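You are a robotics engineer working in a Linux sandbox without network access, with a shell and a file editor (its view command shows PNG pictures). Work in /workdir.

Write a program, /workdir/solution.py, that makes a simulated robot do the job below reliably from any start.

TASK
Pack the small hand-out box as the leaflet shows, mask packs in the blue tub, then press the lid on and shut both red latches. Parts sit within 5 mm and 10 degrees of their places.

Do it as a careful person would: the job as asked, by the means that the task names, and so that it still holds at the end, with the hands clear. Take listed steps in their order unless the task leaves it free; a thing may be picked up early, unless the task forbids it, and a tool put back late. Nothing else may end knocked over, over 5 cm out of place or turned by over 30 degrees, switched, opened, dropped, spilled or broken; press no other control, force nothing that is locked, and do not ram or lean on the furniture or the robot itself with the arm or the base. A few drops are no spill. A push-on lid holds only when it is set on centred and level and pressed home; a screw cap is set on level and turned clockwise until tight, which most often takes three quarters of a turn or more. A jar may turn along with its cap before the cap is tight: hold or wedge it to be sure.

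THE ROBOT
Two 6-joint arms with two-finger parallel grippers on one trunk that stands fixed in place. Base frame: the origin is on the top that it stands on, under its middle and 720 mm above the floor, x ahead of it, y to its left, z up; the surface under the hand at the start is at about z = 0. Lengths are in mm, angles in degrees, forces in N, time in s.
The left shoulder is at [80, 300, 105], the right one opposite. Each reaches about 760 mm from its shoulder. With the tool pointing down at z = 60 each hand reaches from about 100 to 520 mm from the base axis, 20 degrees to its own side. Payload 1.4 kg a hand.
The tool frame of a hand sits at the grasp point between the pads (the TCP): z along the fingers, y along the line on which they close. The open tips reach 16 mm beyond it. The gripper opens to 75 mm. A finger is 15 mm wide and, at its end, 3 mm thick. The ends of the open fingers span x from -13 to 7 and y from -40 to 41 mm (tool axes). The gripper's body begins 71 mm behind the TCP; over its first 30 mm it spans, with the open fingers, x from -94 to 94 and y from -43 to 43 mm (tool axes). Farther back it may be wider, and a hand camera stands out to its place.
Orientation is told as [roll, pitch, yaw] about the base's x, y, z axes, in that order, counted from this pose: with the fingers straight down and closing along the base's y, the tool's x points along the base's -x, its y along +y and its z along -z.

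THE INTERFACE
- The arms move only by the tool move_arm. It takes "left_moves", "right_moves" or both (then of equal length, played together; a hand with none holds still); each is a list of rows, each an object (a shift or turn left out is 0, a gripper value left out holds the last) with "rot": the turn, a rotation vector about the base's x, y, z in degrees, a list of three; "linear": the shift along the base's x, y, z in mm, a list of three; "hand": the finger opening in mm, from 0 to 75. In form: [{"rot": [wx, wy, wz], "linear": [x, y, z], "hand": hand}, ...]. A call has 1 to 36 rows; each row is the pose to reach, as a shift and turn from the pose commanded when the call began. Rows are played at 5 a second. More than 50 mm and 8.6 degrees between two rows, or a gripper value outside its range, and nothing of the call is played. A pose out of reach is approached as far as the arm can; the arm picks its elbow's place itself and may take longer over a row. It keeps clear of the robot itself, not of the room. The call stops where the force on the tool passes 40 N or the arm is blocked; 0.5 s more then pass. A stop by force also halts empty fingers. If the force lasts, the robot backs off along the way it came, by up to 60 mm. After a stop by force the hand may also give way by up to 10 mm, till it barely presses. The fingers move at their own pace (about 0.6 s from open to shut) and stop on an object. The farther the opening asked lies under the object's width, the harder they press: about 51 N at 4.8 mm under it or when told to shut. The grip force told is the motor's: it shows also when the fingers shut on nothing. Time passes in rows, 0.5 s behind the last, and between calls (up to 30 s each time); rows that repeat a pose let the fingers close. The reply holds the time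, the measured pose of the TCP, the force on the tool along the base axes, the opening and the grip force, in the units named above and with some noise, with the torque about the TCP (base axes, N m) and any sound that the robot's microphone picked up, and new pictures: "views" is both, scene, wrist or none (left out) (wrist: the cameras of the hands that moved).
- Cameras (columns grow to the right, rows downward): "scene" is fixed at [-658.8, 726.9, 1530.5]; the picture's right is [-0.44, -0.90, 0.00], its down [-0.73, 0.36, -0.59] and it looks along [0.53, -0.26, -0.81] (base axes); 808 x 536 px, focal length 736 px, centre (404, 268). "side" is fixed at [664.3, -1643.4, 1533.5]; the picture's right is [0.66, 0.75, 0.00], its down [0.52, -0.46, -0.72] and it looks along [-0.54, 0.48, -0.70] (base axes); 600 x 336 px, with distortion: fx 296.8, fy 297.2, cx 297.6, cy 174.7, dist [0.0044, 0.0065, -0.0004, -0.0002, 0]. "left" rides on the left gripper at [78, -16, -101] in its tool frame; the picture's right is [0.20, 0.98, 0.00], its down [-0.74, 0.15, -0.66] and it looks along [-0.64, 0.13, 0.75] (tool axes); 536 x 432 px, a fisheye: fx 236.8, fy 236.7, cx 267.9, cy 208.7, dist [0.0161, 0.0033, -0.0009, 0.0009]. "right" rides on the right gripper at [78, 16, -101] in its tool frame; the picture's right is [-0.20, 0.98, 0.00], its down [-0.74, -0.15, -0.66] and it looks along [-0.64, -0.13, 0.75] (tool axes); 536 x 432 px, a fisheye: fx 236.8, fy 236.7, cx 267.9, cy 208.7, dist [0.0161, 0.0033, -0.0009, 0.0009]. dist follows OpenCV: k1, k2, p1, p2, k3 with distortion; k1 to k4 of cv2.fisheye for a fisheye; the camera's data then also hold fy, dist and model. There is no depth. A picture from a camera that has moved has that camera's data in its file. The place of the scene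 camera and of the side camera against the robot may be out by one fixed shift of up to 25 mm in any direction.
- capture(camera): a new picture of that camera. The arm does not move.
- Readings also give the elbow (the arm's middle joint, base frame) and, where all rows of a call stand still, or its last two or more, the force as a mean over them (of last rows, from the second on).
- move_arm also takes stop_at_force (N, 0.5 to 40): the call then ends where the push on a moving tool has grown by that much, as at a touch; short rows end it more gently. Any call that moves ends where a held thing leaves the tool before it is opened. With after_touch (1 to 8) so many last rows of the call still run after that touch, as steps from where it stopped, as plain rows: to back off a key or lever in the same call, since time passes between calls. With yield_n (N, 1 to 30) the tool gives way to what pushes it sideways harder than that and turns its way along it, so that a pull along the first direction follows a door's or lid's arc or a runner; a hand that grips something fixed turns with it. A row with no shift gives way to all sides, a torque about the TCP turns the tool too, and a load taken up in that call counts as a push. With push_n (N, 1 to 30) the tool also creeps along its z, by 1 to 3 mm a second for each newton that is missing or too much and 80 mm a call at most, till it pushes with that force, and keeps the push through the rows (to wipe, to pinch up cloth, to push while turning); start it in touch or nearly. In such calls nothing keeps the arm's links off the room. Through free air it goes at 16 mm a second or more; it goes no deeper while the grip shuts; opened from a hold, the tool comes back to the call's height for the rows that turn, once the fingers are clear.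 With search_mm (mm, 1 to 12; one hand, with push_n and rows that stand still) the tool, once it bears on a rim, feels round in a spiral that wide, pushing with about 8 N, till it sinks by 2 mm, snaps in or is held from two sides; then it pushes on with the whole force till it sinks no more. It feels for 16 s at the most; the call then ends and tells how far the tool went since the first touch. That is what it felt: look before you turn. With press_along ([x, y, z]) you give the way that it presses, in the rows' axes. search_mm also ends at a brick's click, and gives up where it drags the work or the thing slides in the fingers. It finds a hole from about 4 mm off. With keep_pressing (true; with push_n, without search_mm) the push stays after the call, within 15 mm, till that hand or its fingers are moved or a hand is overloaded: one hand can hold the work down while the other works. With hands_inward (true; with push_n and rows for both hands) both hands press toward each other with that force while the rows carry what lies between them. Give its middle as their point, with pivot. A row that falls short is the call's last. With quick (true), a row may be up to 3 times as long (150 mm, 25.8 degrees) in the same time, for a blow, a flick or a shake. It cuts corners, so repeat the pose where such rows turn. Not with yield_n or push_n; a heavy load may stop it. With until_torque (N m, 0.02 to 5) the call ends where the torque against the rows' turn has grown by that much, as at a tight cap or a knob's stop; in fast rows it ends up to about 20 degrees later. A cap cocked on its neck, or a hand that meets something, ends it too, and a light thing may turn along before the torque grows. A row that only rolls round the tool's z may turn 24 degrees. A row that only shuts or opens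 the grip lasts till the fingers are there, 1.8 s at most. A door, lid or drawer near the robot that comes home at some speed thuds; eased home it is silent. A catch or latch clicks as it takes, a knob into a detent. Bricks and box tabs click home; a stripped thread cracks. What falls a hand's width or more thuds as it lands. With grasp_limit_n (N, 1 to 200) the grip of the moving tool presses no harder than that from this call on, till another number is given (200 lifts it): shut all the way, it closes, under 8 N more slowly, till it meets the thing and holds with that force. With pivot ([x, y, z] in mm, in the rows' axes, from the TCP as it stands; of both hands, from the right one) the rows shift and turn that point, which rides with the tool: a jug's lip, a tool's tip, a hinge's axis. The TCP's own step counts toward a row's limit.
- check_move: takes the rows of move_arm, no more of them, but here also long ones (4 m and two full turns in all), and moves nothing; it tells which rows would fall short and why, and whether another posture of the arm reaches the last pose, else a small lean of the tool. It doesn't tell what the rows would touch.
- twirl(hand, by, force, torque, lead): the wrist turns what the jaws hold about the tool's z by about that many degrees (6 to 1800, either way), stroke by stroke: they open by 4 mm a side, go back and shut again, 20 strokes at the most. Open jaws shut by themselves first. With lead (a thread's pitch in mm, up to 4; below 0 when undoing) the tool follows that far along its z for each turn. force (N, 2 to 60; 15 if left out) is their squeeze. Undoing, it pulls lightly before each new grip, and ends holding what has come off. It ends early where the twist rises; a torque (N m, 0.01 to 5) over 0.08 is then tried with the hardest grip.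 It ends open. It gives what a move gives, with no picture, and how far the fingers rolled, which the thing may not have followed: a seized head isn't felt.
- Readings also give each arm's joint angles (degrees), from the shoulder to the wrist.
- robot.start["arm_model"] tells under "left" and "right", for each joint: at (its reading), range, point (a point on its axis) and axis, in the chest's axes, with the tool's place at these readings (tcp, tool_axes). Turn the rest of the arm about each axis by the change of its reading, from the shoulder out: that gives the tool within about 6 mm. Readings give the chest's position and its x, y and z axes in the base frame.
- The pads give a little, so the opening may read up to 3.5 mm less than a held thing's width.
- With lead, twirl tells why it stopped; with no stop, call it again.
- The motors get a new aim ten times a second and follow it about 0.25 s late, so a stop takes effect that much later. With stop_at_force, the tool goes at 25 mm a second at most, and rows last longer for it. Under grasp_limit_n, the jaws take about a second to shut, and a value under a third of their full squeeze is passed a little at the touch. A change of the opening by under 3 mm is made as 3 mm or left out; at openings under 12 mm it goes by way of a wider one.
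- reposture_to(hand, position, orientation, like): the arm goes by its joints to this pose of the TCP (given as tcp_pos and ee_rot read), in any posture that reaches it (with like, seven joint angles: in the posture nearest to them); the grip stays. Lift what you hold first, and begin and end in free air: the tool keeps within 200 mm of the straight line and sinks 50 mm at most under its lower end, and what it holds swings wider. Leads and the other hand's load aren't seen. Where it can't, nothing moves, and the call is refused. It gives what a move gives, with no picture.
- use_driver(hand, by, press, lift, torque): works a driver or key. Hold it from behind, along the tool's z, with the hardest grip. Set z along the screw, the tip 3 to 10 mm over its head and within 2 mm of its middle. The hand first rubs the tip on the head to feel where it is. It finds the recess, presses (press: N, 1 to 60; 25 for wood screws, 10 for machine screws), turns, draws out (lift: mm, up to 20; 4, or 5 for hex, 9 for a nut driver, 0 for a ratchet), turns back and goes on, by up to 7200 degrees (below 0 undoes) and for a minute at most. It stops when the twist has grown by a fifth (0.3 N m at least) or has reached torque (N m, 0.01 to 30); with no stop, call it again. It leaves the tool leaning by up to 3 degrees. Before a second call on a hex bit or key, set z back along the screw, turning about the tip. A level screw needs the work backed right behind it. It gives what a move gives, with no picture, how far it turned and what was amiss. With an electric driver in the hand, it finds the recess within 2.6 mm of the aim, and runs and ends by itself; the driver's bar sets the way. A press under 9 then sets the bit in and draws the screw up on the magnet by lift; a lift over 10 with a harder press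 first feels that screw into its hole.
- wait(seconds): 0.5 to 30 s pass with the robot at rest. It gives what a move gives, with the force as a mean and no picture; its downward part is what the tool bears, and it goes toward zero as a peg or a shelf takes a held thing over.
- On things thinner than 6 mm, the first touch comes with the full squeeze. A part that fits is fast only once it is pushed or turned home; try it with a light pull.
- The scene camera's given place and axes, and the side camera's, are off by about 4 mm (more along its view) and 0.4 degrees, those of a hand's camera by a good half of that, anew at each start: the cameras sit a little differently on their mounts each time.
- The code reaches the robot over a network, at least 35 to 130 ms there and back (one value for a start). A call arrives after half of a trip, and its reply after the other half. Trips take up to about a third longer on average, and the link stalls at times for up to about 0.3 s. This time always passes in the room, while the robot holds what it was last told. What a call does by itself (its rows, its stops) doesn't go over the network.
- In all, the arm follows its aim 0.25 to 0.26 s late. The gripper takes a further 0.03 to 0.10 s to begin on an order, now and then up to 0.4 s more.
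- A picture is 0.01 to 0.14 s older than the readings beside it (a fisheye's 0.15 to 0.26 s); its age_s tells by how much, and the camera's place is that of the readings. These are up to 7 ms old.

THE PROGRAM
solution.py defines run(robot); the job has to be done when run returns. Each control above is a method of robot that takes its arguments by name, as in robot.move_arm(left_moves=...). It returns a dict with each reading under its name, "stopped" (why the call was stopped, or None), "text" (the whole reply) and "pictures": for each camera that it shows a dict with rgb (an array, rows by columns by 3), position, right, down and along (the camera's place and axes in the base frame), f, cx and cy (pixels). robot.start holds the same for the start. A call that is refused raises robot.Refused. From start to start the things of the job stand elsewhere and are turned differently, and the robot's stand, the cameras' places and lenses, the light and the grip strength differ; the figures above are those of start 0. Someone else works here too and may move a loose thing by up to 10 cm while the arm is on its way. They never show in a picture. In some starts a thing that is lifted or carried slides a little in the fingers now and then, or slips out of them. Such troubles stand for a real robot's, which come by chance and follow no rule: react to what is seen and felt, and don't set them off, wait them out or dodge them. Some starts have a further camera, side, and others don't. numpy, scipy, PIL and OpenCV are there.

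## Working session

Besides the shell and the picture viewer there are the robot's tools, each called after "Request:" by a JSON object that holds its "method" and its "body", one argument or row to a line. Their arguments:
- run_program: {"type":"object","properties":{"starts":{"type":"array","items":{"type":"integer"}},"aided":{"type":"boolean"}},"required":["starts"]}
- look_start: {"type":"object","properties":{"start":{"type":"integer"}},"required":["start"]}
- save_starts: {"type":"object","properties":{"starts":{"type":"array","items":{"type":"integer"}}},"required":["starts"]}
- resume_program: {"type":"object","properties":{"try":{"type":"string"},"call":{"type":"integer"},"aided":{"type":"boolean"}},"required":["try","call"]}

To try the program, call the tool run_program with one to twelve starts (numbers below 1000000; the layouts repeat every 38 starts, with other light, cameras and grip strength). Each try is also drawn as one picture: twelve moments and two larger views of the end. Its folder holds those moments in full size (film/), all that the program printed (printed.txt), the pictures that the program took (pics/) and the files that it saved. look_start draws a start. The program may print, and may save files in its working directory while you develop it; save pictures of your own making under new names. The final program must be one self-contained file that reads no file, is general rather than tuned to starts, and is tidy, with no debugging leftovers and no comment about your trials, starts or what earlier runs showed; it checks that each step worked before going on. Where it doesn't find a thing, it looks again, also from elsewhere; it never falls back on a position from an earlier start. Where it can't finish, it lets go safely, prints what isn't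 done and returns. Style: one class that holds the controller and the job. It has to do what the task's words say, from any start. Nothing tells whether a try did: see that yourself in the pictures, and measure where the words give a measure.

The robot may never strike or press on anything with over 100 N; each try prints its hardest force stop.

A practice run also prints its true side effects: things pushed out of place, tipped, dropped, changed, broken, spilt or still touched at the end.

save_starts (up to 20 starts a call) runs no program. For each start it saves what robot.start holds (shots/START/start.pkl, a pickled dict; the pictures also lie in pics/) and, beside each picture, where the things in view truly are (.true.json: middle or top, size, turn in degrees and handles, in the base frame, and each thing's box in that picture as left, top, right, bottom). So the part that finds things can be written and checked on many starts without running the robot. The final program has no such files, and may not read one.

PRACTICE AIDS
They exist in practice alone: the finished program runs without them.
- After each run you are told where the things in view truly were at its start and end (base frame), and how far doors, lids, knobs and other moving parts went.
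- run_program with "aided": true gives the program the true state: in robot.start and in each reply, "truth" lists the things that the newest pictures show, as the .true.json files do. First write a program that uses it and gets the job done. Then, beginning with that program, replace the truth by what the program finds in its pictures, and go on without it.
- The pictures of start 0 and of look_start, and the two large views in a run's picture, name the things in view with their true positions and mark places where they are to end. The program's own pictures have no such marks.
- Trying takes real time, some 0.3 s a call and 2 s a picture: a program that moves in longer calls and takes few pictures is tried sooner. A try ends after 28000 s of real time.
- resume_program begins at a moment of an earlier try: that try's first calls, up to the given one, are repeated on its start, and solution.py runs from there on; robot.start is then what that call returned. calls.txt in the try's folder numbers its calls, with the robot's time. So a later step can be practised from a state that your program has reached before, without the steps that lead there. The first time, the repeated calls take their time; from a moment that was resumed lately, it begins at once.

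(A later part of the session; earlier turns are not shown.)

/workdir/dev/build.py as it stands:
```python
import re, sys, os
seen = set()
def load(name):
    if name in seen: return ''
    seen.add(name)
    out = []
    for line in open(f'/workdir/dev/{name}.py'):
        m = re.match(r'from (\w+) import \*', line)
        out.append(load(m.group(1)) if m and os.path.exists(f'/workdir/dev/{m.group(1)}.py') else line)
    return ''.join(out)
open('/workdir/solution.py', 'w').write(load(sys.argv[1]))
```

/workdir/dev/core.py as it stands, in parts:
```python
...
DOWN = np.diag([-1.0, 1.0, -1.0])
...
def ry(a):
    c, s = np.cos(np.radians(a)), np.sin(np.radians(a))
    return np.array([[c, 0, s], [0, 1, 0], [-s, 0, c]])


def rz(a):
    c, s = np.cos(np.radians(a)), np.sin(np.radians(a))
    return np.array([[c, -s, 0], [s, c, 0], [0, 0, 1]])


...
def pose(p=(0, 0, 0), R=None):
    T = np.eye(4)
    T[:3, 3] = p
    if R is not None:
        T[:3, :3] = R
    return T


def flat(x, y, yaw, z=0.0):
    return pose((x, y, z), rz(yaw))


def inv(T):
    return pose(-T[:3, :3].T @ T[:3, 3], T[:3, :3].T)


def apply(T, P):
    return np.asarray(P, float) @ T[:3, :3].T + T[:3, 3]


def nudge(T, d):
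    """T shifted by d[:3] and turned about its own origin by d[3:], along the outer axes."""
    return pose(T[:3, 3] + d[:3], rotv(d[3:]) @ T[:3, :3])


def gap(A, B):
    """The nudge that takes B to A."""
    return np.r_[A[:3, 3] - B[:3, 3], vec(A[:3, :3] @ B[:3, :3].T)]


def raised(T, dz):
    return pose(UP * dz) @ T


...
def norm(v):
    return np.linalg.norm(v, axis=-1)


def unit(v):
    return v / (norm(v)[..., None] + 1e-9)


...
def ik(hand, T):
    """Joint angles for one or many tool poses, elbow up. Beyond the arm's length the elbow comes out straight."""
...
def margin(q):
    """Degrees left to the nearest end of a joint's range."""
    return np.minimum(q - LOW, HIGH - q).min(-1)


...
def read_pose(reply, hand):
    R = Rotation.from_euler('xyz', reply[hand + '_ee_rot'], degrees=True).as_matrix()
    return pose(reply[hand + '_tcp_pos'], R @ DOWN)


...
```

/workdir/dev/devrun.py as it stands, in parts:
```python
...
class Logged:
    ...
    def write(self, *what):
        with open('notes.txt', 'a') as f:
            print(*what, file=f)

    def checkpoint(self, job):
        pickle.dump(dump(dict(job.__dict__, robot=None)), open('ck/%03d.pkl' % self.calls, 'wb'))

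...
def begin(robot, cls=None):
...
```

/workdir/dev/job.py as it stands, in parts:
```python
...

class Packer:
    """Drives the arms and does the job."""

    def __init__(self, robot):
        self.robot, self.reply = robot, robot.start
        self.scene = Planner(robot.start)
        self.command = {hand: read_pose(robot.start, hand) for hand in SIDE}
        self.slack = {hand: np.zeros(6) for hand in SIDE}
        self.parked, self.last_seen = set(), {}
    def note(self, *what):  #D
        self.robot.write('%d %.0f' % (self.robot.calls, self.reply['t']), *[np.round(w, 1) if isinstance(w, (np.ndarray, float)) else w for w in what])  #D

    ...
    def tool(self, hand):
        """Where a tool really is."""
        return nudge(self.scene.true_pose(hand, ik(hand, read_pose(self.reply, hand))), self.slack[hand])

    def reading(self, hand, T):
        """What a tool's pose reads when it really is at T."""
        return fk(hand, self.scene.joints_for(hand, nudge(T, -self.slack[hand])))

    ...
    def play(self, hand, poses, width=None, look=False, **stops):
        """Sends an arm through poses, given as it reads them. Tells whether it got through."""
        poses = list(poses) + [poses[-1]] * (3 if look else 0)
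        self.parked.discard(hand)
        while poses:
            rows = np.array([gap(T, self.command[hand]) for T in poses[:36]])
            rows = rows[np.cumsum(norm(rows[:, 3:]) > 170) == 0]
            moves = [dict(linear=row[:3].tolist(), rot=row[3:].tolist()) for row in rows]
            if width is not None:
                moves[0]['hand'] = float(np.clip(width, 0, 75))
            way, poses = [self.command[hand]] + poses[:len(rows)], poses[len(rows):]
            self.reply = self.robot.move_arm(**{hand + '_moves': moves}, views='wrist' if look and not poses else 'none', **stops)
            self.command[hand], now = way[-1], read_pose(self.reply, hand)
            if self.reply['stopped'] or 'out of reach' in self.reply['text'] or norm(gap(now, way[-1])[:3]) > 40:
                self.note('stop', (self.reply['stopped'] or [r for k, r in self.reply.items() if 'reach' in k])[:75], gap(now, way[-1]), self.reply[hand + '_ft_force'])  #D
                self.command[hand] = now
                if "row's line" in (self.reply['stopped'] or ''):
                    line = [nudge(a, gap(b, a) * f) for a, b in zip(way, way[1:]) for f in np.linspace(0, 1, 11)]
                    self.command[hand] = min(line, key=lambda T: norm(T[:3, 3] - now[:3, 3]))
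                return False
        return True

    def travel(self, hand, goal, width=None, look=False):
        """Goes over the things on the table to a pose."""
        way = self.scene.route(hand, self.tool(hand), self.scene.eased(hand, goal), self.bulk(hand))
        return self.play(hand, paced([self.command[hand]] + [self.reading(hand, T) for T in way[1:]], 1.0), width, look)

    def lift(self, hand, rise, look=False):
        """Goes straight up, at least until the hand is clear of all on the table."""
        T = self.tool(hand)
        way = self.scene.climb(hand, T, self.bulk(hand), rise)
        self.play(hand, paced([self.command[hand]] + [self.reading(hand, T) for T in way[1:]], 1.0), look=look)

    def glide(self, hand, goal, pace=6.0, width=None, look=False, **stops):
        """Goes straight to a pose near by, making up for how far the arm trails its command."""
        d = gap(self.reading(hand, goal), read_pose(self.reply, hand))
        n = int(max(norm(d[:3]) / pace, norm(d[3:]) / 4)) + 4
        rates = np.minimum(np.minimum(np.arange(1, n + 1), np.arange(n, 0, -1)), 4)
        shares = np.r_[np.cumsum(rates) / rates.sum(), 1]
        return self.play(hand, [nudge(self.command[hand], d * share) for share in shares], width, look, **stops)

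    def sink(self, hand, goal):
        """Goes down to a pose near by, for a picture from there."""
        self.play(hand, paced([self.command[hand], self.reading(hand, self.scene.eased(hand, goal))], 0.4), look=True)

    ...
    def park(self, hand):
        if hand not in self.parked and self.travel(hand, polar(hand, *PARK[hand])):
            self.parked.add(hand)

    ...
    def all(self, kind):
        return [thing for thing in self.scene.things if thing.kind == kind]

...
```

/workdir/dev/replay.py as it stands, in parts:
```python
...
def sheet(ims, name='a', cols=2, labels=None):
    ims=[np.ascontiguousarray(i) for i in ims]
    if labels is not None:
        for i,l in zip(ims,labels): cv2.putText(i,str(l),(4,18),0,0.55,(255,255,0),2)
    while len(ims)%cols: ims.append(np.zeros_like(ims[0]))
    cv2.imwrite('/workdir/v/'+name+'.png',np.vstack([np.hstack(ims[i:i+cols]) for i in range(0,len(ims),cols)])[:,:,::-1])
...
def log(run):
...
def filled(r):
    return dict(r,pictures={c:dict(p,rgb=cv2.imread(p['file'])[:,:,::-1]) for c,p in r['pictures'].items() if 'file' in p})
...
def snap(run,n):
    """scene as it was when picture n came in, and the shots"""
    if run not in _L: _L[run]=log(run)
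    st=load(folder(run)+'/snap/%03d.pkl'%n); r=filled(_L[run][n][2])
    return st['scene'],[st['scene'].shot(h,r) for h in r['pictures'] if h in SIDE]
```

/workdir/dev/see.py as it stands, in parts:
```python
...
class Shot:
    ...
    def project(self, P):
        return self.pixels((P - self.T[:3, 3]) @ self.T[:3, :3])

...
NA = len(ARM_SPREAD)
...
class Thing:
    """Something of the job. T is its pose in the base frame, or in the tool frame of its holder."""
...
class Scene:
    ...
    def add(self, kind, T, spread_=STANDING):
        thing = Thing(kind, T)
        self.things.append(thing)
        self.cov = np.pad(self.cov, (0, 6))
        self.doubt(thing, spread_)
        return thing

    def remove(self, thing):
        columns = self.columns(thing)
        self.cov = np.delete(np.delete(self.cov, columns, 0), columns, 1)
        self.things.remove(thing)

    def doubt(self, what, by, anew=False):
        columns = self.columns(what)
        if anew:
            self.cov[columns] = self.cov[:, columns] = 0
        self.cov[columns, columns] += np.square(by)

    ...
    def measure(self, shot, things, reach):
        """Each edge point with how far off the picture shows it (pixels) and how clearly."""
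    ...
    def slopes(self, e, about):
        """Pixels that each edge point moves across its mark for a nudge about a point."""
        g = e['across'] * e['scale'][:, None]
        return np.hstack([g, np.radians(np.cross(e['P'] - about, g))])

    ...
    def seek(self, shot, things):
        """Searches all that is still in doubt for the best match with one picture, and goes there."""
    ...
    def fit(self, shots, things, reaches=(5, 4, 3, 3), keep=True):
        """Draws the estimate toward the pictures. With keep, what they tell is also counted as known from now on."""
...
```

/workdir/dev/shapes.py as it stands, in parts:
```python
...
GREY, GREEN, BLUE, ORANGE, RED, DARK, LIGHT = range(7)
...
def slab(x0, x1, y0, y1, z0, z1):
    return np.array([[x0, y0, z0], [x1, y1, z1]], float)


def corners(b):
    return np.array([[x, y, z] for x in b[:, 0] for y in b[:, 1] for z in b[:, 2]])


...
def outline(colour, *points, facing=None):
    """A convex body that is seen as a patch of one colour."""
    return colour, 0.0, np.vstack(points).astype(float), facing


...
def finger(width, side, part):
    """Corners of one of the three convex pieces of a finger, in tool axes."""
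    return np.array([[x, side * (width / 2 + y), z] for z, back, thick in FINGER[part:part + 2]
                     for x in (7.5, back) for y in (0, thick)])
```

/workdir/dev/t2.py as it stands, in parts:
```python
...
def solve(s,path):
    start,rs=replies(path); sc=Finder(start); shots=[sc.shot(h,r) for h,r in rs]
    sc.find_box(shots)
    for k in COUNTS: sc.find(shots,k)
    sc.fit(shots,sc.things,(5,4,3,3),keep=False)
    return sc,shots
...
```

```bash
cd /workdir/dev; cat > ex4.py <<'E'
from devrun import *
HINGE = np.array([158, 0, 55.5])

class Ex(Packer):
    def sweep(self, hand, F, R, preload):
        """F: box frame with +x toward the latch; R: tool axes in it."""
        V = np.vstack([finger(0, s, 0) for s in (1, -1)]) @ R.T
        tip, up = V[[0, 1, 2, 3, 8, 9, 10, 11]], V[[4, 5, 6, 7, 12, 13, 14, 15]]
        d = R[:, 2] * (1, 0, 1)
        n = unit(np.array([d[2], 0, -d[0]]))
        k = np.argmax((tip + up) @ n)
        along = unit((tip[k] - up[k]) * (1, 0, 1))
        self.note('tau', np.degrees(np.arctan2(-along[0], -along[2])))
        def at(angle, reach=None, out=0.0):
            a = np.radians(angle)
            reach = np.interp(angle, (-27, 73), (12, 6))
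            p = HINGE + 29.7 * np.array([np.cos(a), 0, np.sin(a)]) + along * reach - n * out
            return F @ pose(p - tip[k] * (1, 0, 1) - R[:, 2] * 12 * (0, 1, 0), R)
        start = nudge(at(-27), np.r_[F[:3, 0] * 22, 0, 0, 0])
        self.travel(hand, raised(start, 45), 0, look=True)
        self.sink(hand, start)
        self.glide(hand, at(-27, out=3), look=True)
        for angles in ((-27, -15, -3), (9, 21, 33), (43, 53), (58, 63), (68, 73)):
            self.play(hand, [self.reading(hand, at(a, out=-preload)) for a in np.repeat(angles, 2)], look=True)
            self.note(angles[-1], F[:3, :3].T @ gap(self.tool(hand), at(angles[-1]))[:3], F[:3, :3].T @ self.reply[hand + '_ft_force'], self.truth())
        for push in (4, 8, 12):
            T = nudge(at(73), np.r_[-F[:3, 0] * push, 0, 0, 0])
            self.play(hand, [self.reading(hand, T)] * 2, look=True)
            self.note('push', push, F[:3, :3].T @ gap(self.tool(hand), at(73))[:3], F[:3, :3].T @ self.reply[hand + '_ft_force'], self.truth())
        self.glide(hand, nudge(self.tool(hand), np.r_[F[:3, 0] * 25, 0, 0, 0]), look=True)
        self.lift(hand, 50, look=True)

    def truth(self):
        return [(t['centre'], t['yaw']) for t in self.reply.get('truth', []) if 'box' in t['name']]

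    def run(self):
        sc = self.scene
        box = self.all('box')[0]
        lid = self.all('lid')[0]
        box.T = flat(236, 191.3, 92)
        lid.T = box.T @ flat(0, 0, 0, 70)
        self.park('left')
        self.sweep('right', box.T @ flat(0, 0, 180), ry(35) @ DOWN, 0)
        self.park('right')
        self.robot.checkpoint(self)

def run(robot):
    try:
        begin(robot, Ex).run()
    except Exception:
        print(traceback.format_exc())
E
python3 build.py ex4
```

```text
(no output)
```

Request:
{"method": "resume_program", "body": {
  "try": "012_start0",
  "call": 46,
  "aided": true
}}

```text
start 0: the program ran to its end; ended at 145 s after 6 calls; force stops 0; side effects: none; picture: runs/014_start0/film.png
truly, at the start (base frame, mm): hand-out box middle [235.0, 209.0, 38.0], turned 91.0 degrees; mask tub middle [532.0, 252.0, 22.0], turned 92.0 degrees; face mask pack middle [592.0, 389.0, 28.0], turned -2.0 degrees; pocket wipes pack middle [162.0, -212.0, 28.0], turned -28.0 degrees; pocket gel bottle middle [430.0, -328.0, 33.0], turned 161.0 degrees; face mask pack middle [332.0, 448.0, 28.0], turned -6.0 degrees; pocket wipes pack middle [241.0, -81.0, 28.0], turned -72.0 degrees; pocket gel bottle middle [430.0, 100.0, 33.0], turned 90.0 degrees; face mask pack middle [181.0, 653.0, 28.0], turned -45.0 degrees; pocket wipes pack middle [491.0, -178.0, 28.0], turned 170.0 degrees; pocket gel bottle middle [409.0, 36.0, 33.0], turned -73.0 degrees; face mask pack middle [114.0, 417.0, 28.0], turned -8.0 degrees; pocket wipes pack middle [344.0, -54.0, 28.0], turned 138.0 degrees; pocket gel bottle middle [561.0, 135.0, 33.0], turned -133.0 degrees; face mask pack middle [234.0, 460.0, 28.0], turned 85.0 degrees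; pocket wipes pack middle [311.0, -344.0, 28.0], turned -70.0 degrees
truly, at the end (base frame, mm): hand-out box middle [235.0, 191.0, 38.0], turned 92.0 degrees; mask tub middle [532.0, 252.0, 22.0], turned 92.0 degrees; face mask pack middle [592.0, 389.0, 28.0], turned -2.0 degrees; pocket wipes pack middle [162.0, -212.0, 28.0], turned -28.0 degrees; pocket gel bottle middle [430.0, -328.0, 33.0], turned 161.0 degrees; face mask pack middle [332.0, 448.0, 28.0], turned -6.0 degrees; pocket wipes pack middle [241.0, -81.0, 28.0], turned -72.0 degrees; pocket gel bottle middle [430.0, 100.0, 33.0], turned 90.0 degrees; face mask pack middle [181.0, 653.0, 28.0], turned -45.0 degrees; pocket wipes pack middle [491.0, -178.0, 28.0], turned 170.0 degrees; pocket gel bottle middle [409.0, 36.0, 33.0], turned -73.0 degrees; face mask pack middle [114.0, 417.0, 28.0], turned -8.0 degrees; pocket wipes pack middle [344.0, -54.0, 28.0], turned 138.0 degrees; pocket gel bottle middle [561.0, 135.0, 33.0], turned -133.0 degrees; face mask pack middle [234.0, 460.0, 28.0], turned 85.0 degrees; pocket wipes pack middle [311.0, -344.0, 28.0], turned -70.0 degrees
Traceback (most recent call last):
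  File "solution.py", line 1664, in run
    begin(robot, Ex).run()
    ~~~~~~~~~~~~~~~~~~~~^^
  File "solution.py", line 1658, in run
    self.sweep('right', box.T @ flat(0, 0, 180), ry(35) @ DOWN, 0)
    ~~~~~~~~~~^^^^^^^^^^^^^^^^^^^^^^^^^^^^^^^^^^^^^^^^^^^^^^^^^^^^
  File "solution.py", line 1639, in sweep
    self.play(hand, [self.reading(hand, at(a, out=-preload)) for a in np.repeat(angles, 2)], look=True)
    ~~~~~~~~~^^^^^^^^^^^^^^^^^^^^^^^^^^^^^^^^^^^^^^^^^^^^^^^^^^^^^^^^^^^^^^^^^^^^^^^^^^^^^^^^^^^^^^^^^^
  File "solution.py", line 1224, in play
    self.reply = self.robot.move_arm(**{hand + '_moves': moves}, views='wrist' if look and not poses else 'none', **stops)
                 ~~~~~~~~~~~~~~~~~~~^^^^^^^^^^^^^^^^^^^^^^^^^^^^^^^^^^^^^^^^^^^^^^^^^^^^^^^^^^^^^^^^^^^^^^^^^^^^^^^^^^^^^^
  File "solution.py", line 1553, in call
    r = getattr(self.robot, name)(**kw)
Refused: row 1 steps farther than a row can; nothing moved
```

```bash
cd /workdir/runs; cut -c1-220 014_start0/notes.txt; cd ../dev; cat > pk.py <<'E'
from replay import *
run=sys.argv[1]; L=log(run); ims=[]; names=[]
k=float(sys.argv[3]) if len(sys.argv)>3 else 1
want=sys.argv[2]
for n in L:
    if want=='all' or ('-' in want and int(want.split('-')[0])<=n<=int(want.split('-')[1])) or str(n) in want.split(','):
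        for c,p in filled(L[n][2])['pictures'].items():
            im=p['rgb'][20:280,88:448]
            ims.append(cv2.resize((255*(im/255.)**0.7).astype(np.uint8),None,fx=k,fy=k,interpolation=cv2.INTER_CUBIC)); names.append('%d%s'%(n,c[0]))
sheet(ims,cols=int(1500/360/k),labels=names)
E
python3 pk.py 014_start0 all
```

```text
47 135 tau 35.0
49 142 stop ['row 10 (row 10: joint 6 at its end (1 is at the shoulder); short by 3.0 mm and 3.0 degrees)'] [-18.1  -0.7  49.6  -0.1 -12.3  10.7] [-2.0, -0.7, -2.1]
50 143 stop ['row 2 (row 2: joint 6 at its end (1 is at the shoulder); short by 4.0 mm and 1.0 degrees)'] [-17.2  -3.4  89.3  -0.3 -10.4   9.8] [0.0, -0.1, 1.7]
51 145 stop ['row 3 (row 3: joint 6 at its end (1 is at the shoulder); short by 5.0 mm and 1.0 degrees)'] [-14.5 -24.1  86.3   0.5 -10.3   9.5] [-0.7, 0.2, 2.1]
```

```bash
cd /workdir/dev; python3 - <<'E'
s=open('job.py').read()
s=s.replace('''        poses = list(poses) + [poses[-1]] * (3 if look else 0)
''','''        poses = stepped([self.command[hand]] + list(poses) + [poses[-1]] * (3 if look else 0))
''')
s=s.replace('''class Packer:''','''def stepped(poses):
    """The poses after the first, with more between them where a step is too long for one row."""
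    rows = []
    for a, b in zip(poses, poses[1:]):
        d = gap(b, a)
        n = int(max(norm(d[:3]) / 48, norm(d[3:]) / 8.2)) + 1
        rows += [nudge(a, d * k / n) for k in range(1, n + 1)]
    return rows


class Packer:''')
open('job.py','w').write(s)
s=open('ex4.py').read()
s=s.replace("""        self.sweep('right', box.T @ flat(0, 0, 180), ry(35) @ DOWN, 0)
""","""        F = box.T @ flat(0, 0, 180)
        R = max([ry(40) @ rz(a) @ DOWN for a in (90, -90)], key=lambda R: margin(ik('right', F @ pose((190, 0, 60), R))))
        self.sweep('right', F, R, 0)
""")
open('ex4.py','w').write(s)
E
python3 build.py ex4
```

```text
(no output)
```

Request:
{"method": "resume_program", "body": {
  "try": "012_start0",
  "call": 46,
  "aided": true
}}

```text
start 0: the program ran to its end; ended at 170 s after 15 calls; force stops 0; side effects: none; picture: runs/015_start0/film.png
truly, at the start (base frame, mm): hand-out box middle [235.0, 209.0, 38.0], turned 91.0 degrees; mask tub middle [532.0, 252.0, 22.0], turned 92.0 degrees; face mask pack middle [592.0, 389.0, 28.0], turned -2.0 degrees; pocket wipes pack middle [162.0, -212.0, 28.0], turned -28.0 degrees; pocket gel bottle middle [430.0, -328.0, 33.0], turned 161.0 degrees; face mask pack middle [332.0, 448.0, 28.0], turned -6.0 degrees; pocket wipes pack middle [241.0, -81.0, 28.0], turned -72.0 degrees; pocket gel bottle middle [430.0, 100.0, 33.0], turned 90.0 degrees; face mask pack middle [181.0, 653.0, 28.0], turned -45.0 degrees; pocket wipes pack middle [491.0, -178.0, 28.0], turned 170.0 degrees; pocket gel bottle middle [409.0, 36.0, 33.0], turned -73.0 degrees; face mask pack middle [114.0, 417.0, 28.0], turned -8.0 degrees; pocket wipes pack middle [344.0, -54.0, 28.0], turned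 138.0 degrees; pocket gel bottle middle [561.0, 135.0, 33.0], turned -133.0 degrees; face mask pack middle [234.0, 460.0, 28.0], turned 85.0 degrees; pocket wipes pack middle [311.0, -344.0, 28.0], turned -70.0 degrees
truly, at the end (base frame, mm): hand-out box middle [234.0, 209.0, 38.0], turned 92.0 degrees; mask tub middle [532.0, 252.0, 22.0], turned 92.0 degrees; face mask pack middle [592.0, 389.0, 28.0], turned -2.0 degrees; pocket wipes pack middle [162.0, -212.0, 28.0], turned -28.0 degrees; pocket gel bottle middle [430.0, -328.0, 33.0], turned 161.0 degrees; face mask pack middle [332.0, 448.0, 28.0], turned -6.0 degrees; pocket wipes pack middle [241.0, -81.0, 28.0], turned -71.0 degrees; pocket gel bottle middle [430.0, 100.0, 33.0], turned 90.0 degrees; face mask pack middle [181.0, 653.0, 28.0], turned -45.0 degrees; pocket wipes pack middle [491.0, -178.0, 28.0], turned 170.0 degrees; pocket gel bottle middle [409.0, 36.0, 33.0], turned -73.0 degrees; face mask pack middle [114.0, 417.0, 28.0], turned -8.0 degrees; pocket wipes pack middle [344.0, -54.0, 28.0], turned 138.0 degrees; pocket gel bottle middle [561.0, 135.0, 33.0], turned -133.0 degrees; face mask pack middle [234.0, 460.0, 28.0], turned 85.0 degrees; pocket wipes pack middle [311.0, -344.0, 28.0], turned -70.0 degrees
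```

```bash
cd /workdir/runs; cut -c1-220 015_start0/notes.txt; cd ../dev; python3 pk.py 015_start0 all
```

```text
47 135 tau 30.6
51 149 -3 [ 1.1 -0.8 -6.6] [ 0.2 -0.4 -3.2] [([235.0, 194.0, 38.0], 92.0)]
52 151 33 [ 1.4 -0.7 -6.3] [ 1.4  0.5 -2.3] [([236.0, 195.0, 38.0], 92.0)]
53 153 53 [ 0.6 -0.7 -4.9] [ 1.3 -1.9 -1.8] [([236.0, 196.0, 38.0], 92.0)]
54 155 63 [ 1.8 -1.  -5.6] [ 3.2 -2.2 -1.9] [([236.0, 196.0, 38.0], 92.0)]
55 157 73 [ 3.1 -1.7 -6.1] [ 2.9 -1.3 -2.1] [([235.0, 198.0, 38.0], 92.0)]
56 159 push 4 [ 0.  -2.4 -6.4] [ 3.4 -3.1 -1.8] [([235.0, 201.0, 38.0], 92.0)]
57 160 push 8 [-4.  -2.  -5.8] [ 4.5 -2.2 -3.2] [([234.0, 206.0, 38.0], 92.0)]
58 162 push 12 [-7.2 -3.3 -6.4] [ 3.7 -2.2 -2.5] [([234.0, 209.0, 38.0], 92.0)]
```

View /workdir/v/a.png

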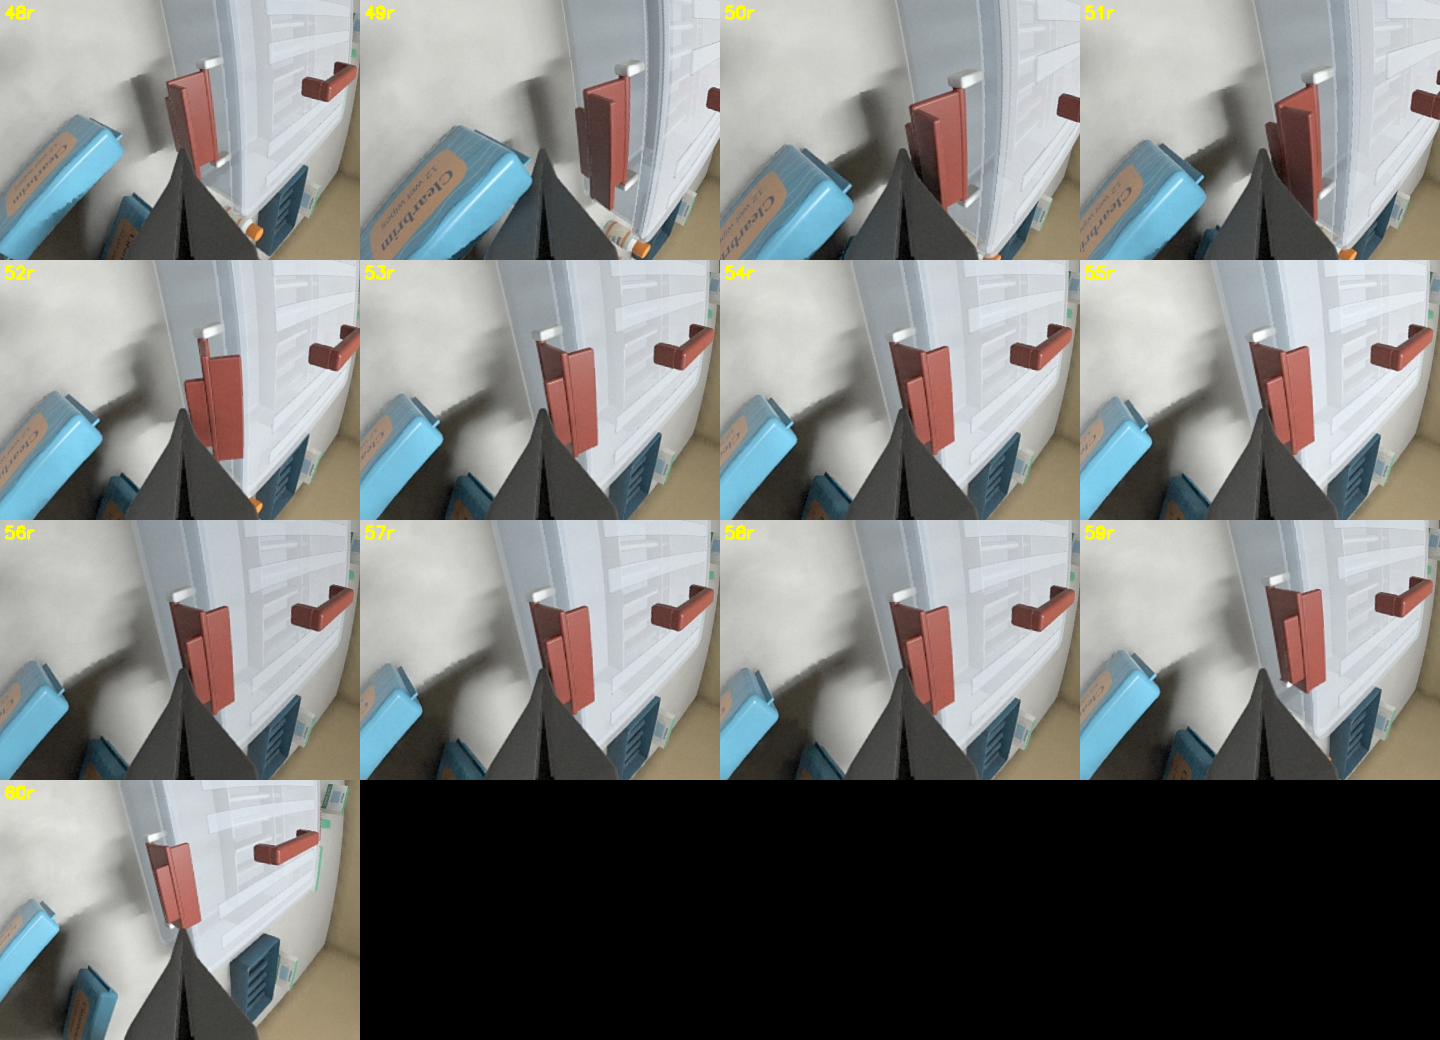

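```bash
cd /workdir/dev; cat > t12.py <<'E'
from replay import *
import tv
def latch_parts(a,H=(158,0,55.5),L=28.5,lip=16,tab=8.5):
    T=pose(H,ry(-a))
    return [apply(T,corners(b)) for b in (slab(0,L,-34,34,-1.5,1.5),slab(L-2.5,L,-31.5,31.5,0,lip),slab(L-2.5,L,-24,24,-tab,0))]
def draw(im,sh,F,parts,k,col):
    for V in parts:
        for i in range(8):
            for b in (1,2,4):
                if not i&b:
                    P=V[i]+(V[i|b]-V[i])*np.linspace(0,1,8)[:,None]
                    cv2.polylines(im,[np.round(((sh.project(apply(F,P))+.5)*k-.5)*16).astype(np.int32)],False,col,1,cv2.LINE_AA,4)
if __name__=='__main__':
  run=sys.argv[1]; ims=[]; L=log(run)
  for item in sys.argv[2].split(','):
    n,a=map(int,item.split(':'))
    sc,shs=snap(run,n); sh=shs[-1]; box=[t for t in sc.things if t.kind=='box'][0]; lid=[t for t in sc.things if t.kind=='lid'][0]
    tr=[t for t in L[n][2].get('truth',[]) if 'box' in t['name']]
    if tr: lid.T=flat(*tr[0]['centre'][:2],tr[0]['yaw'],70.2)
    sc.things=[lid]; sc.cov=np.eye(2*NA+6)*1e-6; sc.doubt(lid,(3,3,2,1,1,1)); sc.seek(sh,[lid]); sc.fit([sh],[lid])
    F=lid.T@flat(0,0,0,-70.2)
    if apply(inv(F),sh.tool[:3,3])[0]<0: F=F@flat(0,0,180)
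    k=5; im=cv2.resize((255*(sh.rgb/255.)**0.7).astype(np.uint8),None,fx=k,fy=k,interpolation=cv2.INTER_CUBIC)
    draw(im,sh,F,latch_parts(a),k,(0,255,0))
    c=(sh.project(apply(F,(160,0,70)))*k).astype(int); c=np.clip(c,(250,330),(536*k-250,304*k-330))
    ims.append(im[c[1]-330:c[1]+330,c[0]-250:c[0]+250])
  sheet(ims,cols=3,labels=sys.argv[2].split(','))
E
python3 t12.py 015_start0 49:-10,59:80,60:80
```

```text
(no output)
```

View /workdir/v/a.png

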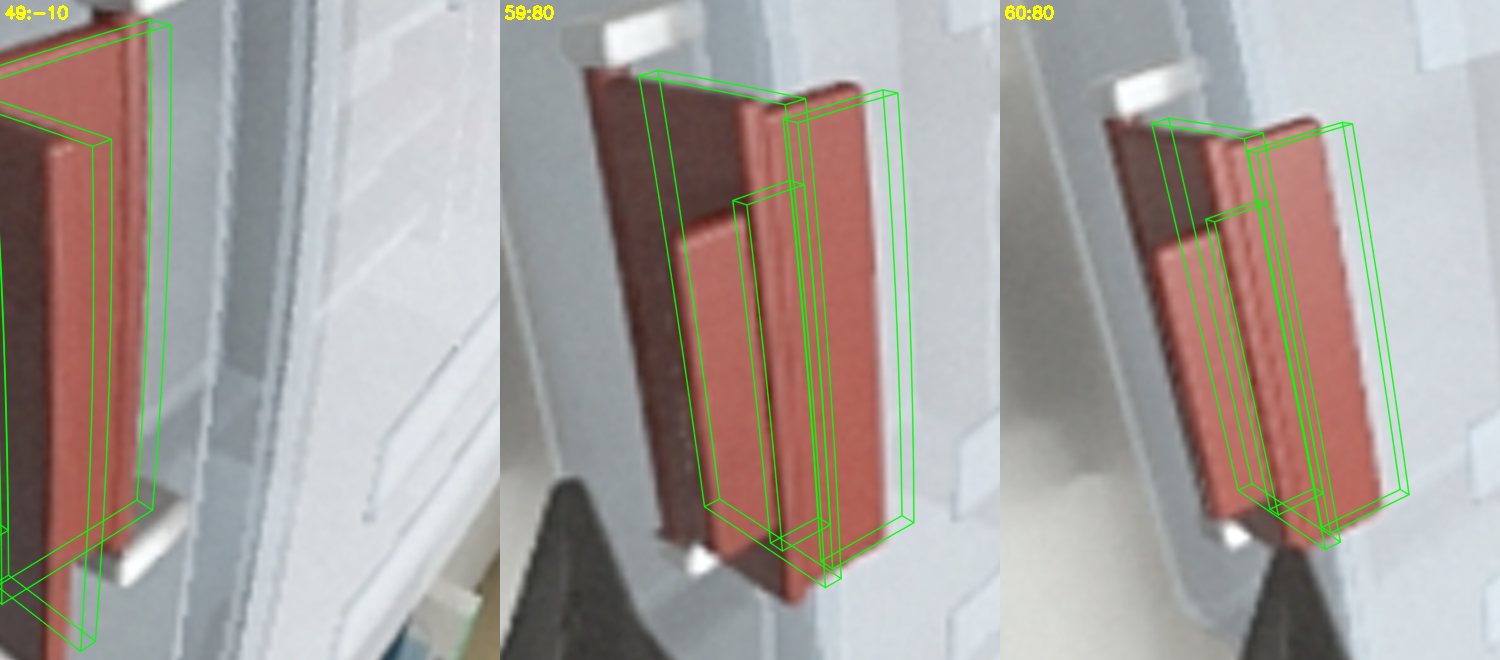

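```bash
cd /workdir/dev; ls ../runs/015_start0/ck; python3 - <<'E'
s=open('ex4.py').read()
a=s.index("        start = nudge(at(-27)"); b=s.index("    def truth")
s=s[:a]+'''        start = nudge(at(first), np.r_[F[:3, 0] * 16, 0, 0, 0])
        self.travel(hand, raised(start, 45), 0, look=True)
        self.sink(hand, start)
        self.glide(hand, at(first, out=3), look=True)
        trail = gap(self.command[hand], read_pose(self.reply, hand))
        self.play(hand, [nudge(self.reading(hand, at(a)), trail) for a in np.arange(first, 56, 5)] + [nudge(self.reading(hand, at(60)), trail)], look=True)
        self.note('swept', F[:3, :3].T @ gap(self.tool(hand), at(60))[:3], F[:3, :3].T @ self.reply[hand + '_ft_force'], self.truth())
        return at

'''+s[b:]
s=s.replace("def sweep(self, hand, F, R, preload)","def sweep(self, hand, F, R, first)")
a=s.index("        box.T = flat(236"); b=s.index("def run(robot)")
s=s[:a]+'''        box.T = flat(237, 207, 92)
        lid.T = box.T @ flat(0, 0, 0, 70)
        for t in list(sc.things):
            if t not in (box, lid):
                sc.remove(t)
        Fs = {'right': box.T @ flat(0, 0, 180), 'left': box.T}
        ats = {}
        for hand, F in Fs.items():
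            R = max([ry(30 if hand == 'right' else 15) @ rz(a) @ DOWN for a in (90, -90)], key=lambda R: margin(ik(hand, F @ pose((190, 0, 60), R))))
            ats[hand] = self.sweep(hand, F, R, 50 if hand == 'right' else -27)
        for k in range(8):
            moves = {h + '_moves': [dict(linear=(-F[:3, 0] * 2.5 * f).tolist()) for f in (0.3, 0.7, 1, 1, 1, 1)] for h, F in Fs.items()}
            self.reply = self.robot.move_arm(**moves, views='wrist')
            for h, F in Fs.items():
                self.command[h] = nudge(self.command[h], np.r_[-F[:3, 0] * 2.5, 0, 0, 0])
            self.note(k, *[(F[:3, :3].T @ gap(self.tool(h), ats[h](73))[:3], F[:3, :3].T @ self.reply[h + '_ft_force']) for h, F in Fs.items()], self.truth())
        moves = {h + '_moves': [dict(linear=(F[:3, 0] * 40 * f).tolist()) for f in (0.1, 0.2, 0.3, 0.4, 0.5, 0.7, 1, 1, 1, 1)] for h, F in Fs.items()}
        self.reply = self.robot.move_arm(**moves, views='wrist')
        self.note(self.truth())

'''+s[b:]
open('ex5.py','w').write(s)
E
echo '{"steps": 2, "order": ["lid"], "resume": ["015_start0", 61]}' > conf.json; python3 build.py ex5
```

```text
061.pkl
```

Request:
{"method": "resume_program", "body": {
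  "try": "015_start0",
  "call": 61,
  "aided": true
}}

```text
start 0: the program ran to its end; ended at 213 s after 17 calls; force stops 0; side effects: none; picture: runs/016_start0/film.png
truly, at the start (base frame, mm): hand-out box middle [235.0, 209.0, 38.0], turned 91.0 degrees; mask tub middle [532.0, 252.0, 22.0], turned 92.0 degrees; face mask pack middle [592.0, 389.0, 28.0], turned -2.0 degrees; pocket wipes pack middle [162.0, -212.0, 28.0], turned -28.0 degrees; pocket gel bottle middle [430.0, -328.0, 33.0], turned 161.0 degrees; face mask pack middle [332.0, 448.0, 28.0], turned -6.0 degrees; pocket wipes pack middle [241.0, -81.0, 28.0], turned -72.0 degrees; pocket gel bottle middle [430.0, 100.0, 33.0], turned 90.0 degrees; face mask pack middle [181.0, 653.0, 28.0], turned -45.0 degrees; pocket wipes pack middle [491.0, -178.0, 28.0], turned 170.0 degrees; pocket gel bottle middle [409.0, 36.0, 33.0], turned -73.0 degrees; face mask pack middle [114.0, 417.0, 28.0], turned -8.0 degrees; pocket wipes pack middle [344.0, -54.0, 28.0], turned 138.0 degrees; pocket gel bottle middle [561.0, 135.0, 33.0], turned -133.0 degrees; face mask pack middle [234.0, 460.0, 28.0], turned 85.0 degrees; pocket wipes pack middle [311.0, -344.0, 28.0], turned -70.0 degrees
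truly, at the end (base frame, mm): hand-out box middle [236.0, 209.0, 38.0], turned 91.0 degrees; mask tub middle [532.0, 252.0, 22.0], turned 92.0 degrees; face mask pack middle [592.0, 389.0, 28.0], turned -2.0 degrees; pocket wipes pack middle [162.0, -212.0, 28.0], turned -28.0 degrees; pocket gel bottle middle [430.0, -328.0, 33.0], turned 161.0 degrees; face mask pack middle [332.0, 448.0, 28.0], turned -6.0 degrees; pocket wipes pack middle [241.0, -81.0, 28.0], turned -71.0 degrees; pocket gel bottle middle [430.0, 100.0, 33.0], turned 90.0 degrees; face mask pack middle [181.0, 653.0, 28.0], turned -45.0 degrees; pocket wipes pack middle [491.0, -178.0, 28.0], turned 170.0 degrees; pocket gel bottle middle [409.0, 36.0, 33.0], turned -73.0 degrees; face mask pack middle [114.0, 417.0, 28.0], turned -8.0 degrees; pocket wipes pack middle [344.0, -54.0, 28.0], turned 138.0 degrees; pocket gel bottle middle [561.0, 135.0, 33.0], turned -133.0 degrees; face mask pack middle [226.0, 447.0, 9.0], turned 101.0 degrees; pocket wipes pack middle [311.0, -344.0, 28.0], turned -70.0 degrees
```

```bash
cd /workdir/runs; sed 's/array//g' 016_start0/notes.txt | cut -c1-220 ; cd ../dev; python3 pk.py 016_start0 65,68,69,71,73,75,77,78
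```

```text
61 170 tau 20.6
65 181 swept [ 0.2  2.  -1.6] [ 3.4 -2.  -2.2] [([234.0, 211.0, 38.0], 92.0)]
65 181 tau 5.6
69 196 swept [ 1.5 -3.6 -3. ] [ 2.2  2.4 -3.4] [([235.0, 211.0, 38.0], 92.0)]
70 197 0 (([ 5.7,  1.4, -5.2]), ([ 6.3, -1.5,  0.4])) (([ 7. , -4.4, -6. ]), ([ 5.3, -1.9, -1.7])) [([236.0, 211.0, 38.0], 91.0)]
71 199 1 (([ 5.2,  1.1, -5.3]), ([ 7.2, -1.6,  0.2])) (([ 7.3, -5.2, -6.7]), ([ 4.9, -2.2,  0. ])) [([236.0, 211.0, 38.0], 91.0)]
72 201 2 (([ 4.5,  1.2, -6.2]), ([ 8.6, -2.5,  1.3])) (([ 6.9, -5.5, -6.7]), ([ 6.2, -2.1, -0.4])) [([236.0, 211.0, 38.0], 91.0)]
73 203 3 (([ 3.8,  0.4, -6.9]), ([7.3, 1.4, 3.2])) (([ 6.5, -5.5, -6.5]), ([ 6.6, -2.1,  2.1])) [([236.0, 211.0, 38.0], 91.0)]
74 205 4 (([ 3.3,  0.3, -7.5]), ([10.5, -0.5,  3.1])) (([ 6.3, -5.5, -6.6]), ([ 8.2, -1.7,  3.2])) [([236.0, 211.0, 38.0], 91.0)]
75 206 5 (([ 3. ,  0.1, -8.2]), ([11.8, -0.4,  3.3])) (([ 6. , -5.4, -6.6]), ([ 9.5, -1.6,  4.7])) [([236.0, 211.0, 38.0], 91.0)]
76 208 6 (([ 2.3, -0.1, -8.9]), ([11.2,  0.2,  4.9])) (([ 5.7, -5.4, -6.6]), ([ 9.6, -0.9,  5.8])) [([236.0, 211.0, 38.0], 91.0)]
77 210 7 (([ 1.9, -0.1, -9.1]), ([13.3, -0.6,  4.3])) (([ 5.4, -5.3, -6.7]), ([12. , -2. ,  6.8])) [([236.0, 211.0, 38.0], 91.0)]
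78 213 [([236.0, 209.0, 38.0], 91.0)]
```

View /workdir/v/a.png

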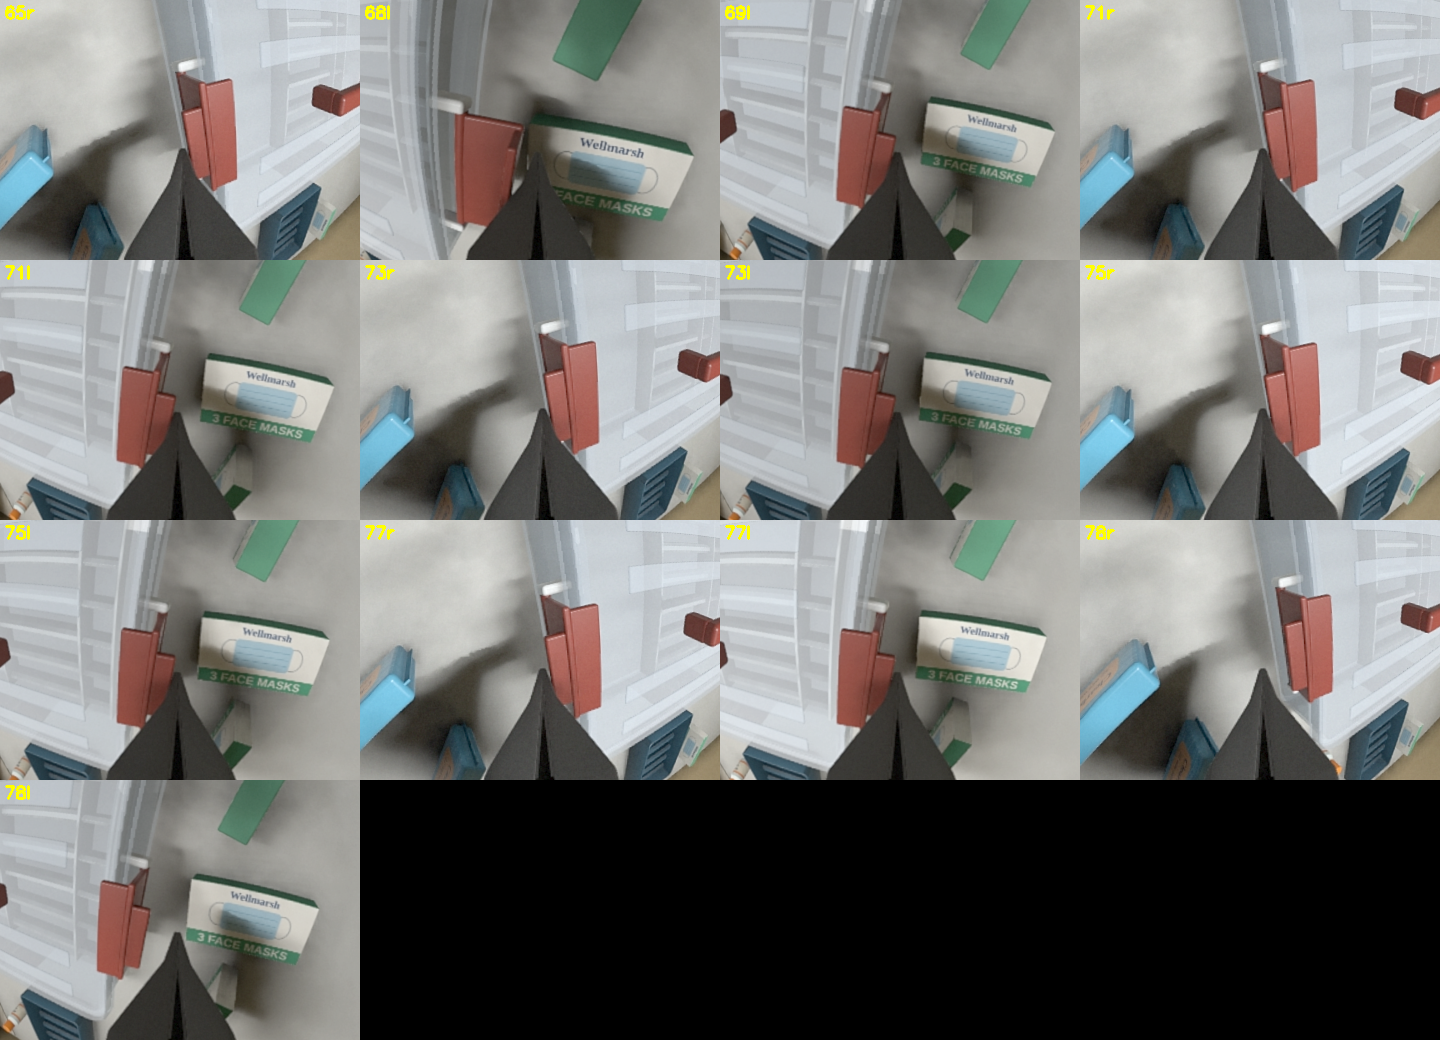

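```bash
cd /workdir/dev; cat > t13.py <<'E'
from replay import *
from t12 import draw
from scipy.optimize import least_squares
P0=dict(hx=162,hz=56,L=27.5,t=1.5,w=34,lip=16,lw=31.5,lt=2.5,tab=8.5,tw=22,tt=2.5,tu=26.5,u0=-1.5)
def parts(p,a):
    T=pose((p['hx'],0,p['hz']),ry(-a)); L=p['L']
    return [apply(T,corners(b)) for b in (slab(p['u0'],L,-p['w'],p['w'],-p['t'],p['t']),slab(L-p['lt'],L,-p['lw'],p['lw'],0,p['lip']),slab(p['tu']-p['tt'],p['tu'],-p['tw'],p['tw'],-p['tab'],0))]
items=[('013_start0',48,-10),('013_start0',49,-10),('013_start0',50,-10),('015_start0',48,-10),('015_start0',49,-10),('016_start0',66,-10),('016_start0',67,-10),('015_start0',59,80),('015_start0',60,80),('016_start0',78,80),('016_start0',-78,80),('016_start0',77,80),('016_start0',-77,80)]
data=[]
for run,n,a in items:
    sc,shs=snap(run,abs(n)); sh=[s for s in shs if s.hand=='left'][0] if n<0 else [s for s in shs if s.hand=='right' or len(shs)==1][0]
    lid=[t for t in sc.things if t.kind=='lid'][0]
    tr=[t for t in log(run)[abs(n)][2].get('truth',[]) if 'box' in t['name']]
    if tr: lid.T=flat(*np.add(tr[0]['centre'][:2],(3,-2)),tr[0]['yaw'],70.2)
    sc.things=[lid]; sc.cov=np.eye(2*NA+6)*1e-6; sc.doubt(lid,(3,3,2,1,1,1)); sc.seek(sh,[lid]); sc.fit([sh],[lid])
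    F=lid.T@flat(0,0,0,-70.2)
    if apply(inv(F),sh.tool[:3,3])[0]<0: F=F@flat(0,0,180)
    lat=Thing('box',F); lat.solids=[slab(0,0,0,0,0,0)]; lat.clear_solids=[]; sc.things=[lat]
    data.append([sc,sh,lat,a,F,(run[:3],n)])
def setm(lat,p,a): lat.marks=[outline(RED,V) for V in parts(p,a)]
p=dict(P0); names=['hx','hz','L','w','lip','lw','tab','tw','tu']
for it in range(14):
    m=len(names); N=m+7*len(data); H=np.zeros((N,N)); g=np.zeros(N); H[:m,:m]=np.eye(m)/2**2
    for i,(sc,sh,lat,a,F,_) in enumerate(data):
        setm(lat,p,a); reach=8 if it<4 else 4
        e=sc.measure(sh,[lat],reach)
        base=parts(p,a); cols=[]
        for nm in names+['a']:
            new=parts(p,a+.1) if nm=='a' else parts(dict(p,**{nm:p[nm]+.1}),a)
            dV=np.array([(b-c)*10 for b,c in zip(new,base)]); aa,bb,f=e['abf'].T; aa=aa.astype(int); bb=bb.astype(int)
            d=dV[e['mark'],aa]*(1-f[:,None])+dV[e['mark'],bb]*f[:,None]
            cols.append(np.sum((d@lat.T[:3,:3].T)*e['across'],1)*e['scale'])
        J=np.c_[np.array(cols).T,sc.slopes(e,apply(lat.T,(160,0,60)))]; w=e['clarity']/(1+(e['off']/(.45*reach))**2)**2/1.
        k=np.r_[:m,m+7*i+np.arange(7)]; H[np.ix_(k,k)]+=J.T@(J*w[:,None]); g[k]+=J.T@(w*e['off'])
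        pr=np.array([20,2,2,2,.4,.4,.4])**-2.; k=k[m:]; H[k,k]+=pr
        g[k[1:]]-=pr[1:]*gap(lat.T@pose((160,0,60)),F@pose((160,0,60)))
    st=np.linalg.solve(H,g)
    for nm,d in zip(names,st): p[nm]+=d
    for i,D in enumerate(data):
        s=st[m+7*i:m+7*i+7]; D[3]+=s[0]; D[2].T=nudge(D[2].T@pose((160,0,60)),s[1:])@pose((-160,0,-60))
print({k:round(float(v),1) for k,v in p.items()}); C=np.linalg.inv(H); ims=[]
for i,(sc,sh,lat,a,F,nm) in enumerate(data):
    print(nm,sh.hand,'angle %.1f +-%.1f'%(a,C[m+7*i,m+7*i]**.5),gap(inv(F)@lat.T@pose((160,0,60)),pose((160,0,60))))
    k=4; im=cv2.resize((255*(sh.rgb/255.)**0.7).astype(np.uint8),None,fx=k,fy=k,interpolation=cv2.INTER_CUBIC)
    draw(im,sh,lat.T,parts(p,a),k,(0,255,0)); c=(sh.project(apply(F,(170,0,65)))*k).astype(int); c=np.clip(c,(200,260),(536*k-200,304*k-260))
    ims.append(im[c[1]-260:c[1]+260,c[0]-200:c[0]+200])
sheet([ims[i] for i in (0,3,6,7,8,9,10,12)],cols=4)
E
python3 t13.py
```

```text
{'hx': 163.0, 'hz': 53.2, 'L': 27.7, 't': 1.5, 'w': 35.1, 'lip': 17.8, 'lw': 33.3, 'lt': 2.5, 'tab': 11.2, 'tw': 21.6, 'tt': 2.5, 'tu': 27.4, 'u0': -1.5}
('013', 48) right angle -13.5 +-0.7 [ 0.65  0.69  2.38  0.43 -0.01 -0.03]
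('013', 49) right angle -8.3 +-1.3 [-1.92 -1.21 -2.34 -0.08  0.01 -0.02]
('013', 50) right angle -11.4 +-0.6 [ 1.06  0.44  1.78  0.41 -0.01  0.11]
('015', 48) right angle -12.6 +-1.0 [ 1.04 -0.35  1.69  0.03 -0.01  0.07]
('015', 49) right angle -13.1 +-0.8 [ 0.26  0.08  1.06  0.03 -0.    0.05]
('016', 66) left angle -19.8 +-1.0 [-4.76 -1.33 -4.74 -0.06  0.03 -0.14]
('016', 67) left angle 9.6 +-0.8 [-0.96  1.77 -0.21  0.05  0.   -0.  ]
('015', 59) right angle 83.0 +-0.7 [ 1.16  0.41  0.12  0.07 -0.01 -0.03]
('015', 60) right angle 81.7 +-0.8 [ 0.32  0.32 -0.91  0.03  0.    0.07]
('016', 78) right angle 80.8 +-0.8 [ 0.11  0.49 -0.38  0.25  0.    0.23]
('016', -78) left angle 82.1 +-0.9 [ 1.79  0.28  0.57  0.07 -0.01  0.09]
('016', 77) right angle 83.8 +-0.8 [ 2.1  -0.49  1.29 -0.14 -0.01 -0.12]
('016', -77) left angle 78.7 +-0.8 [-0.85  0.16 -0.3   0.04  0.    0.17]
```

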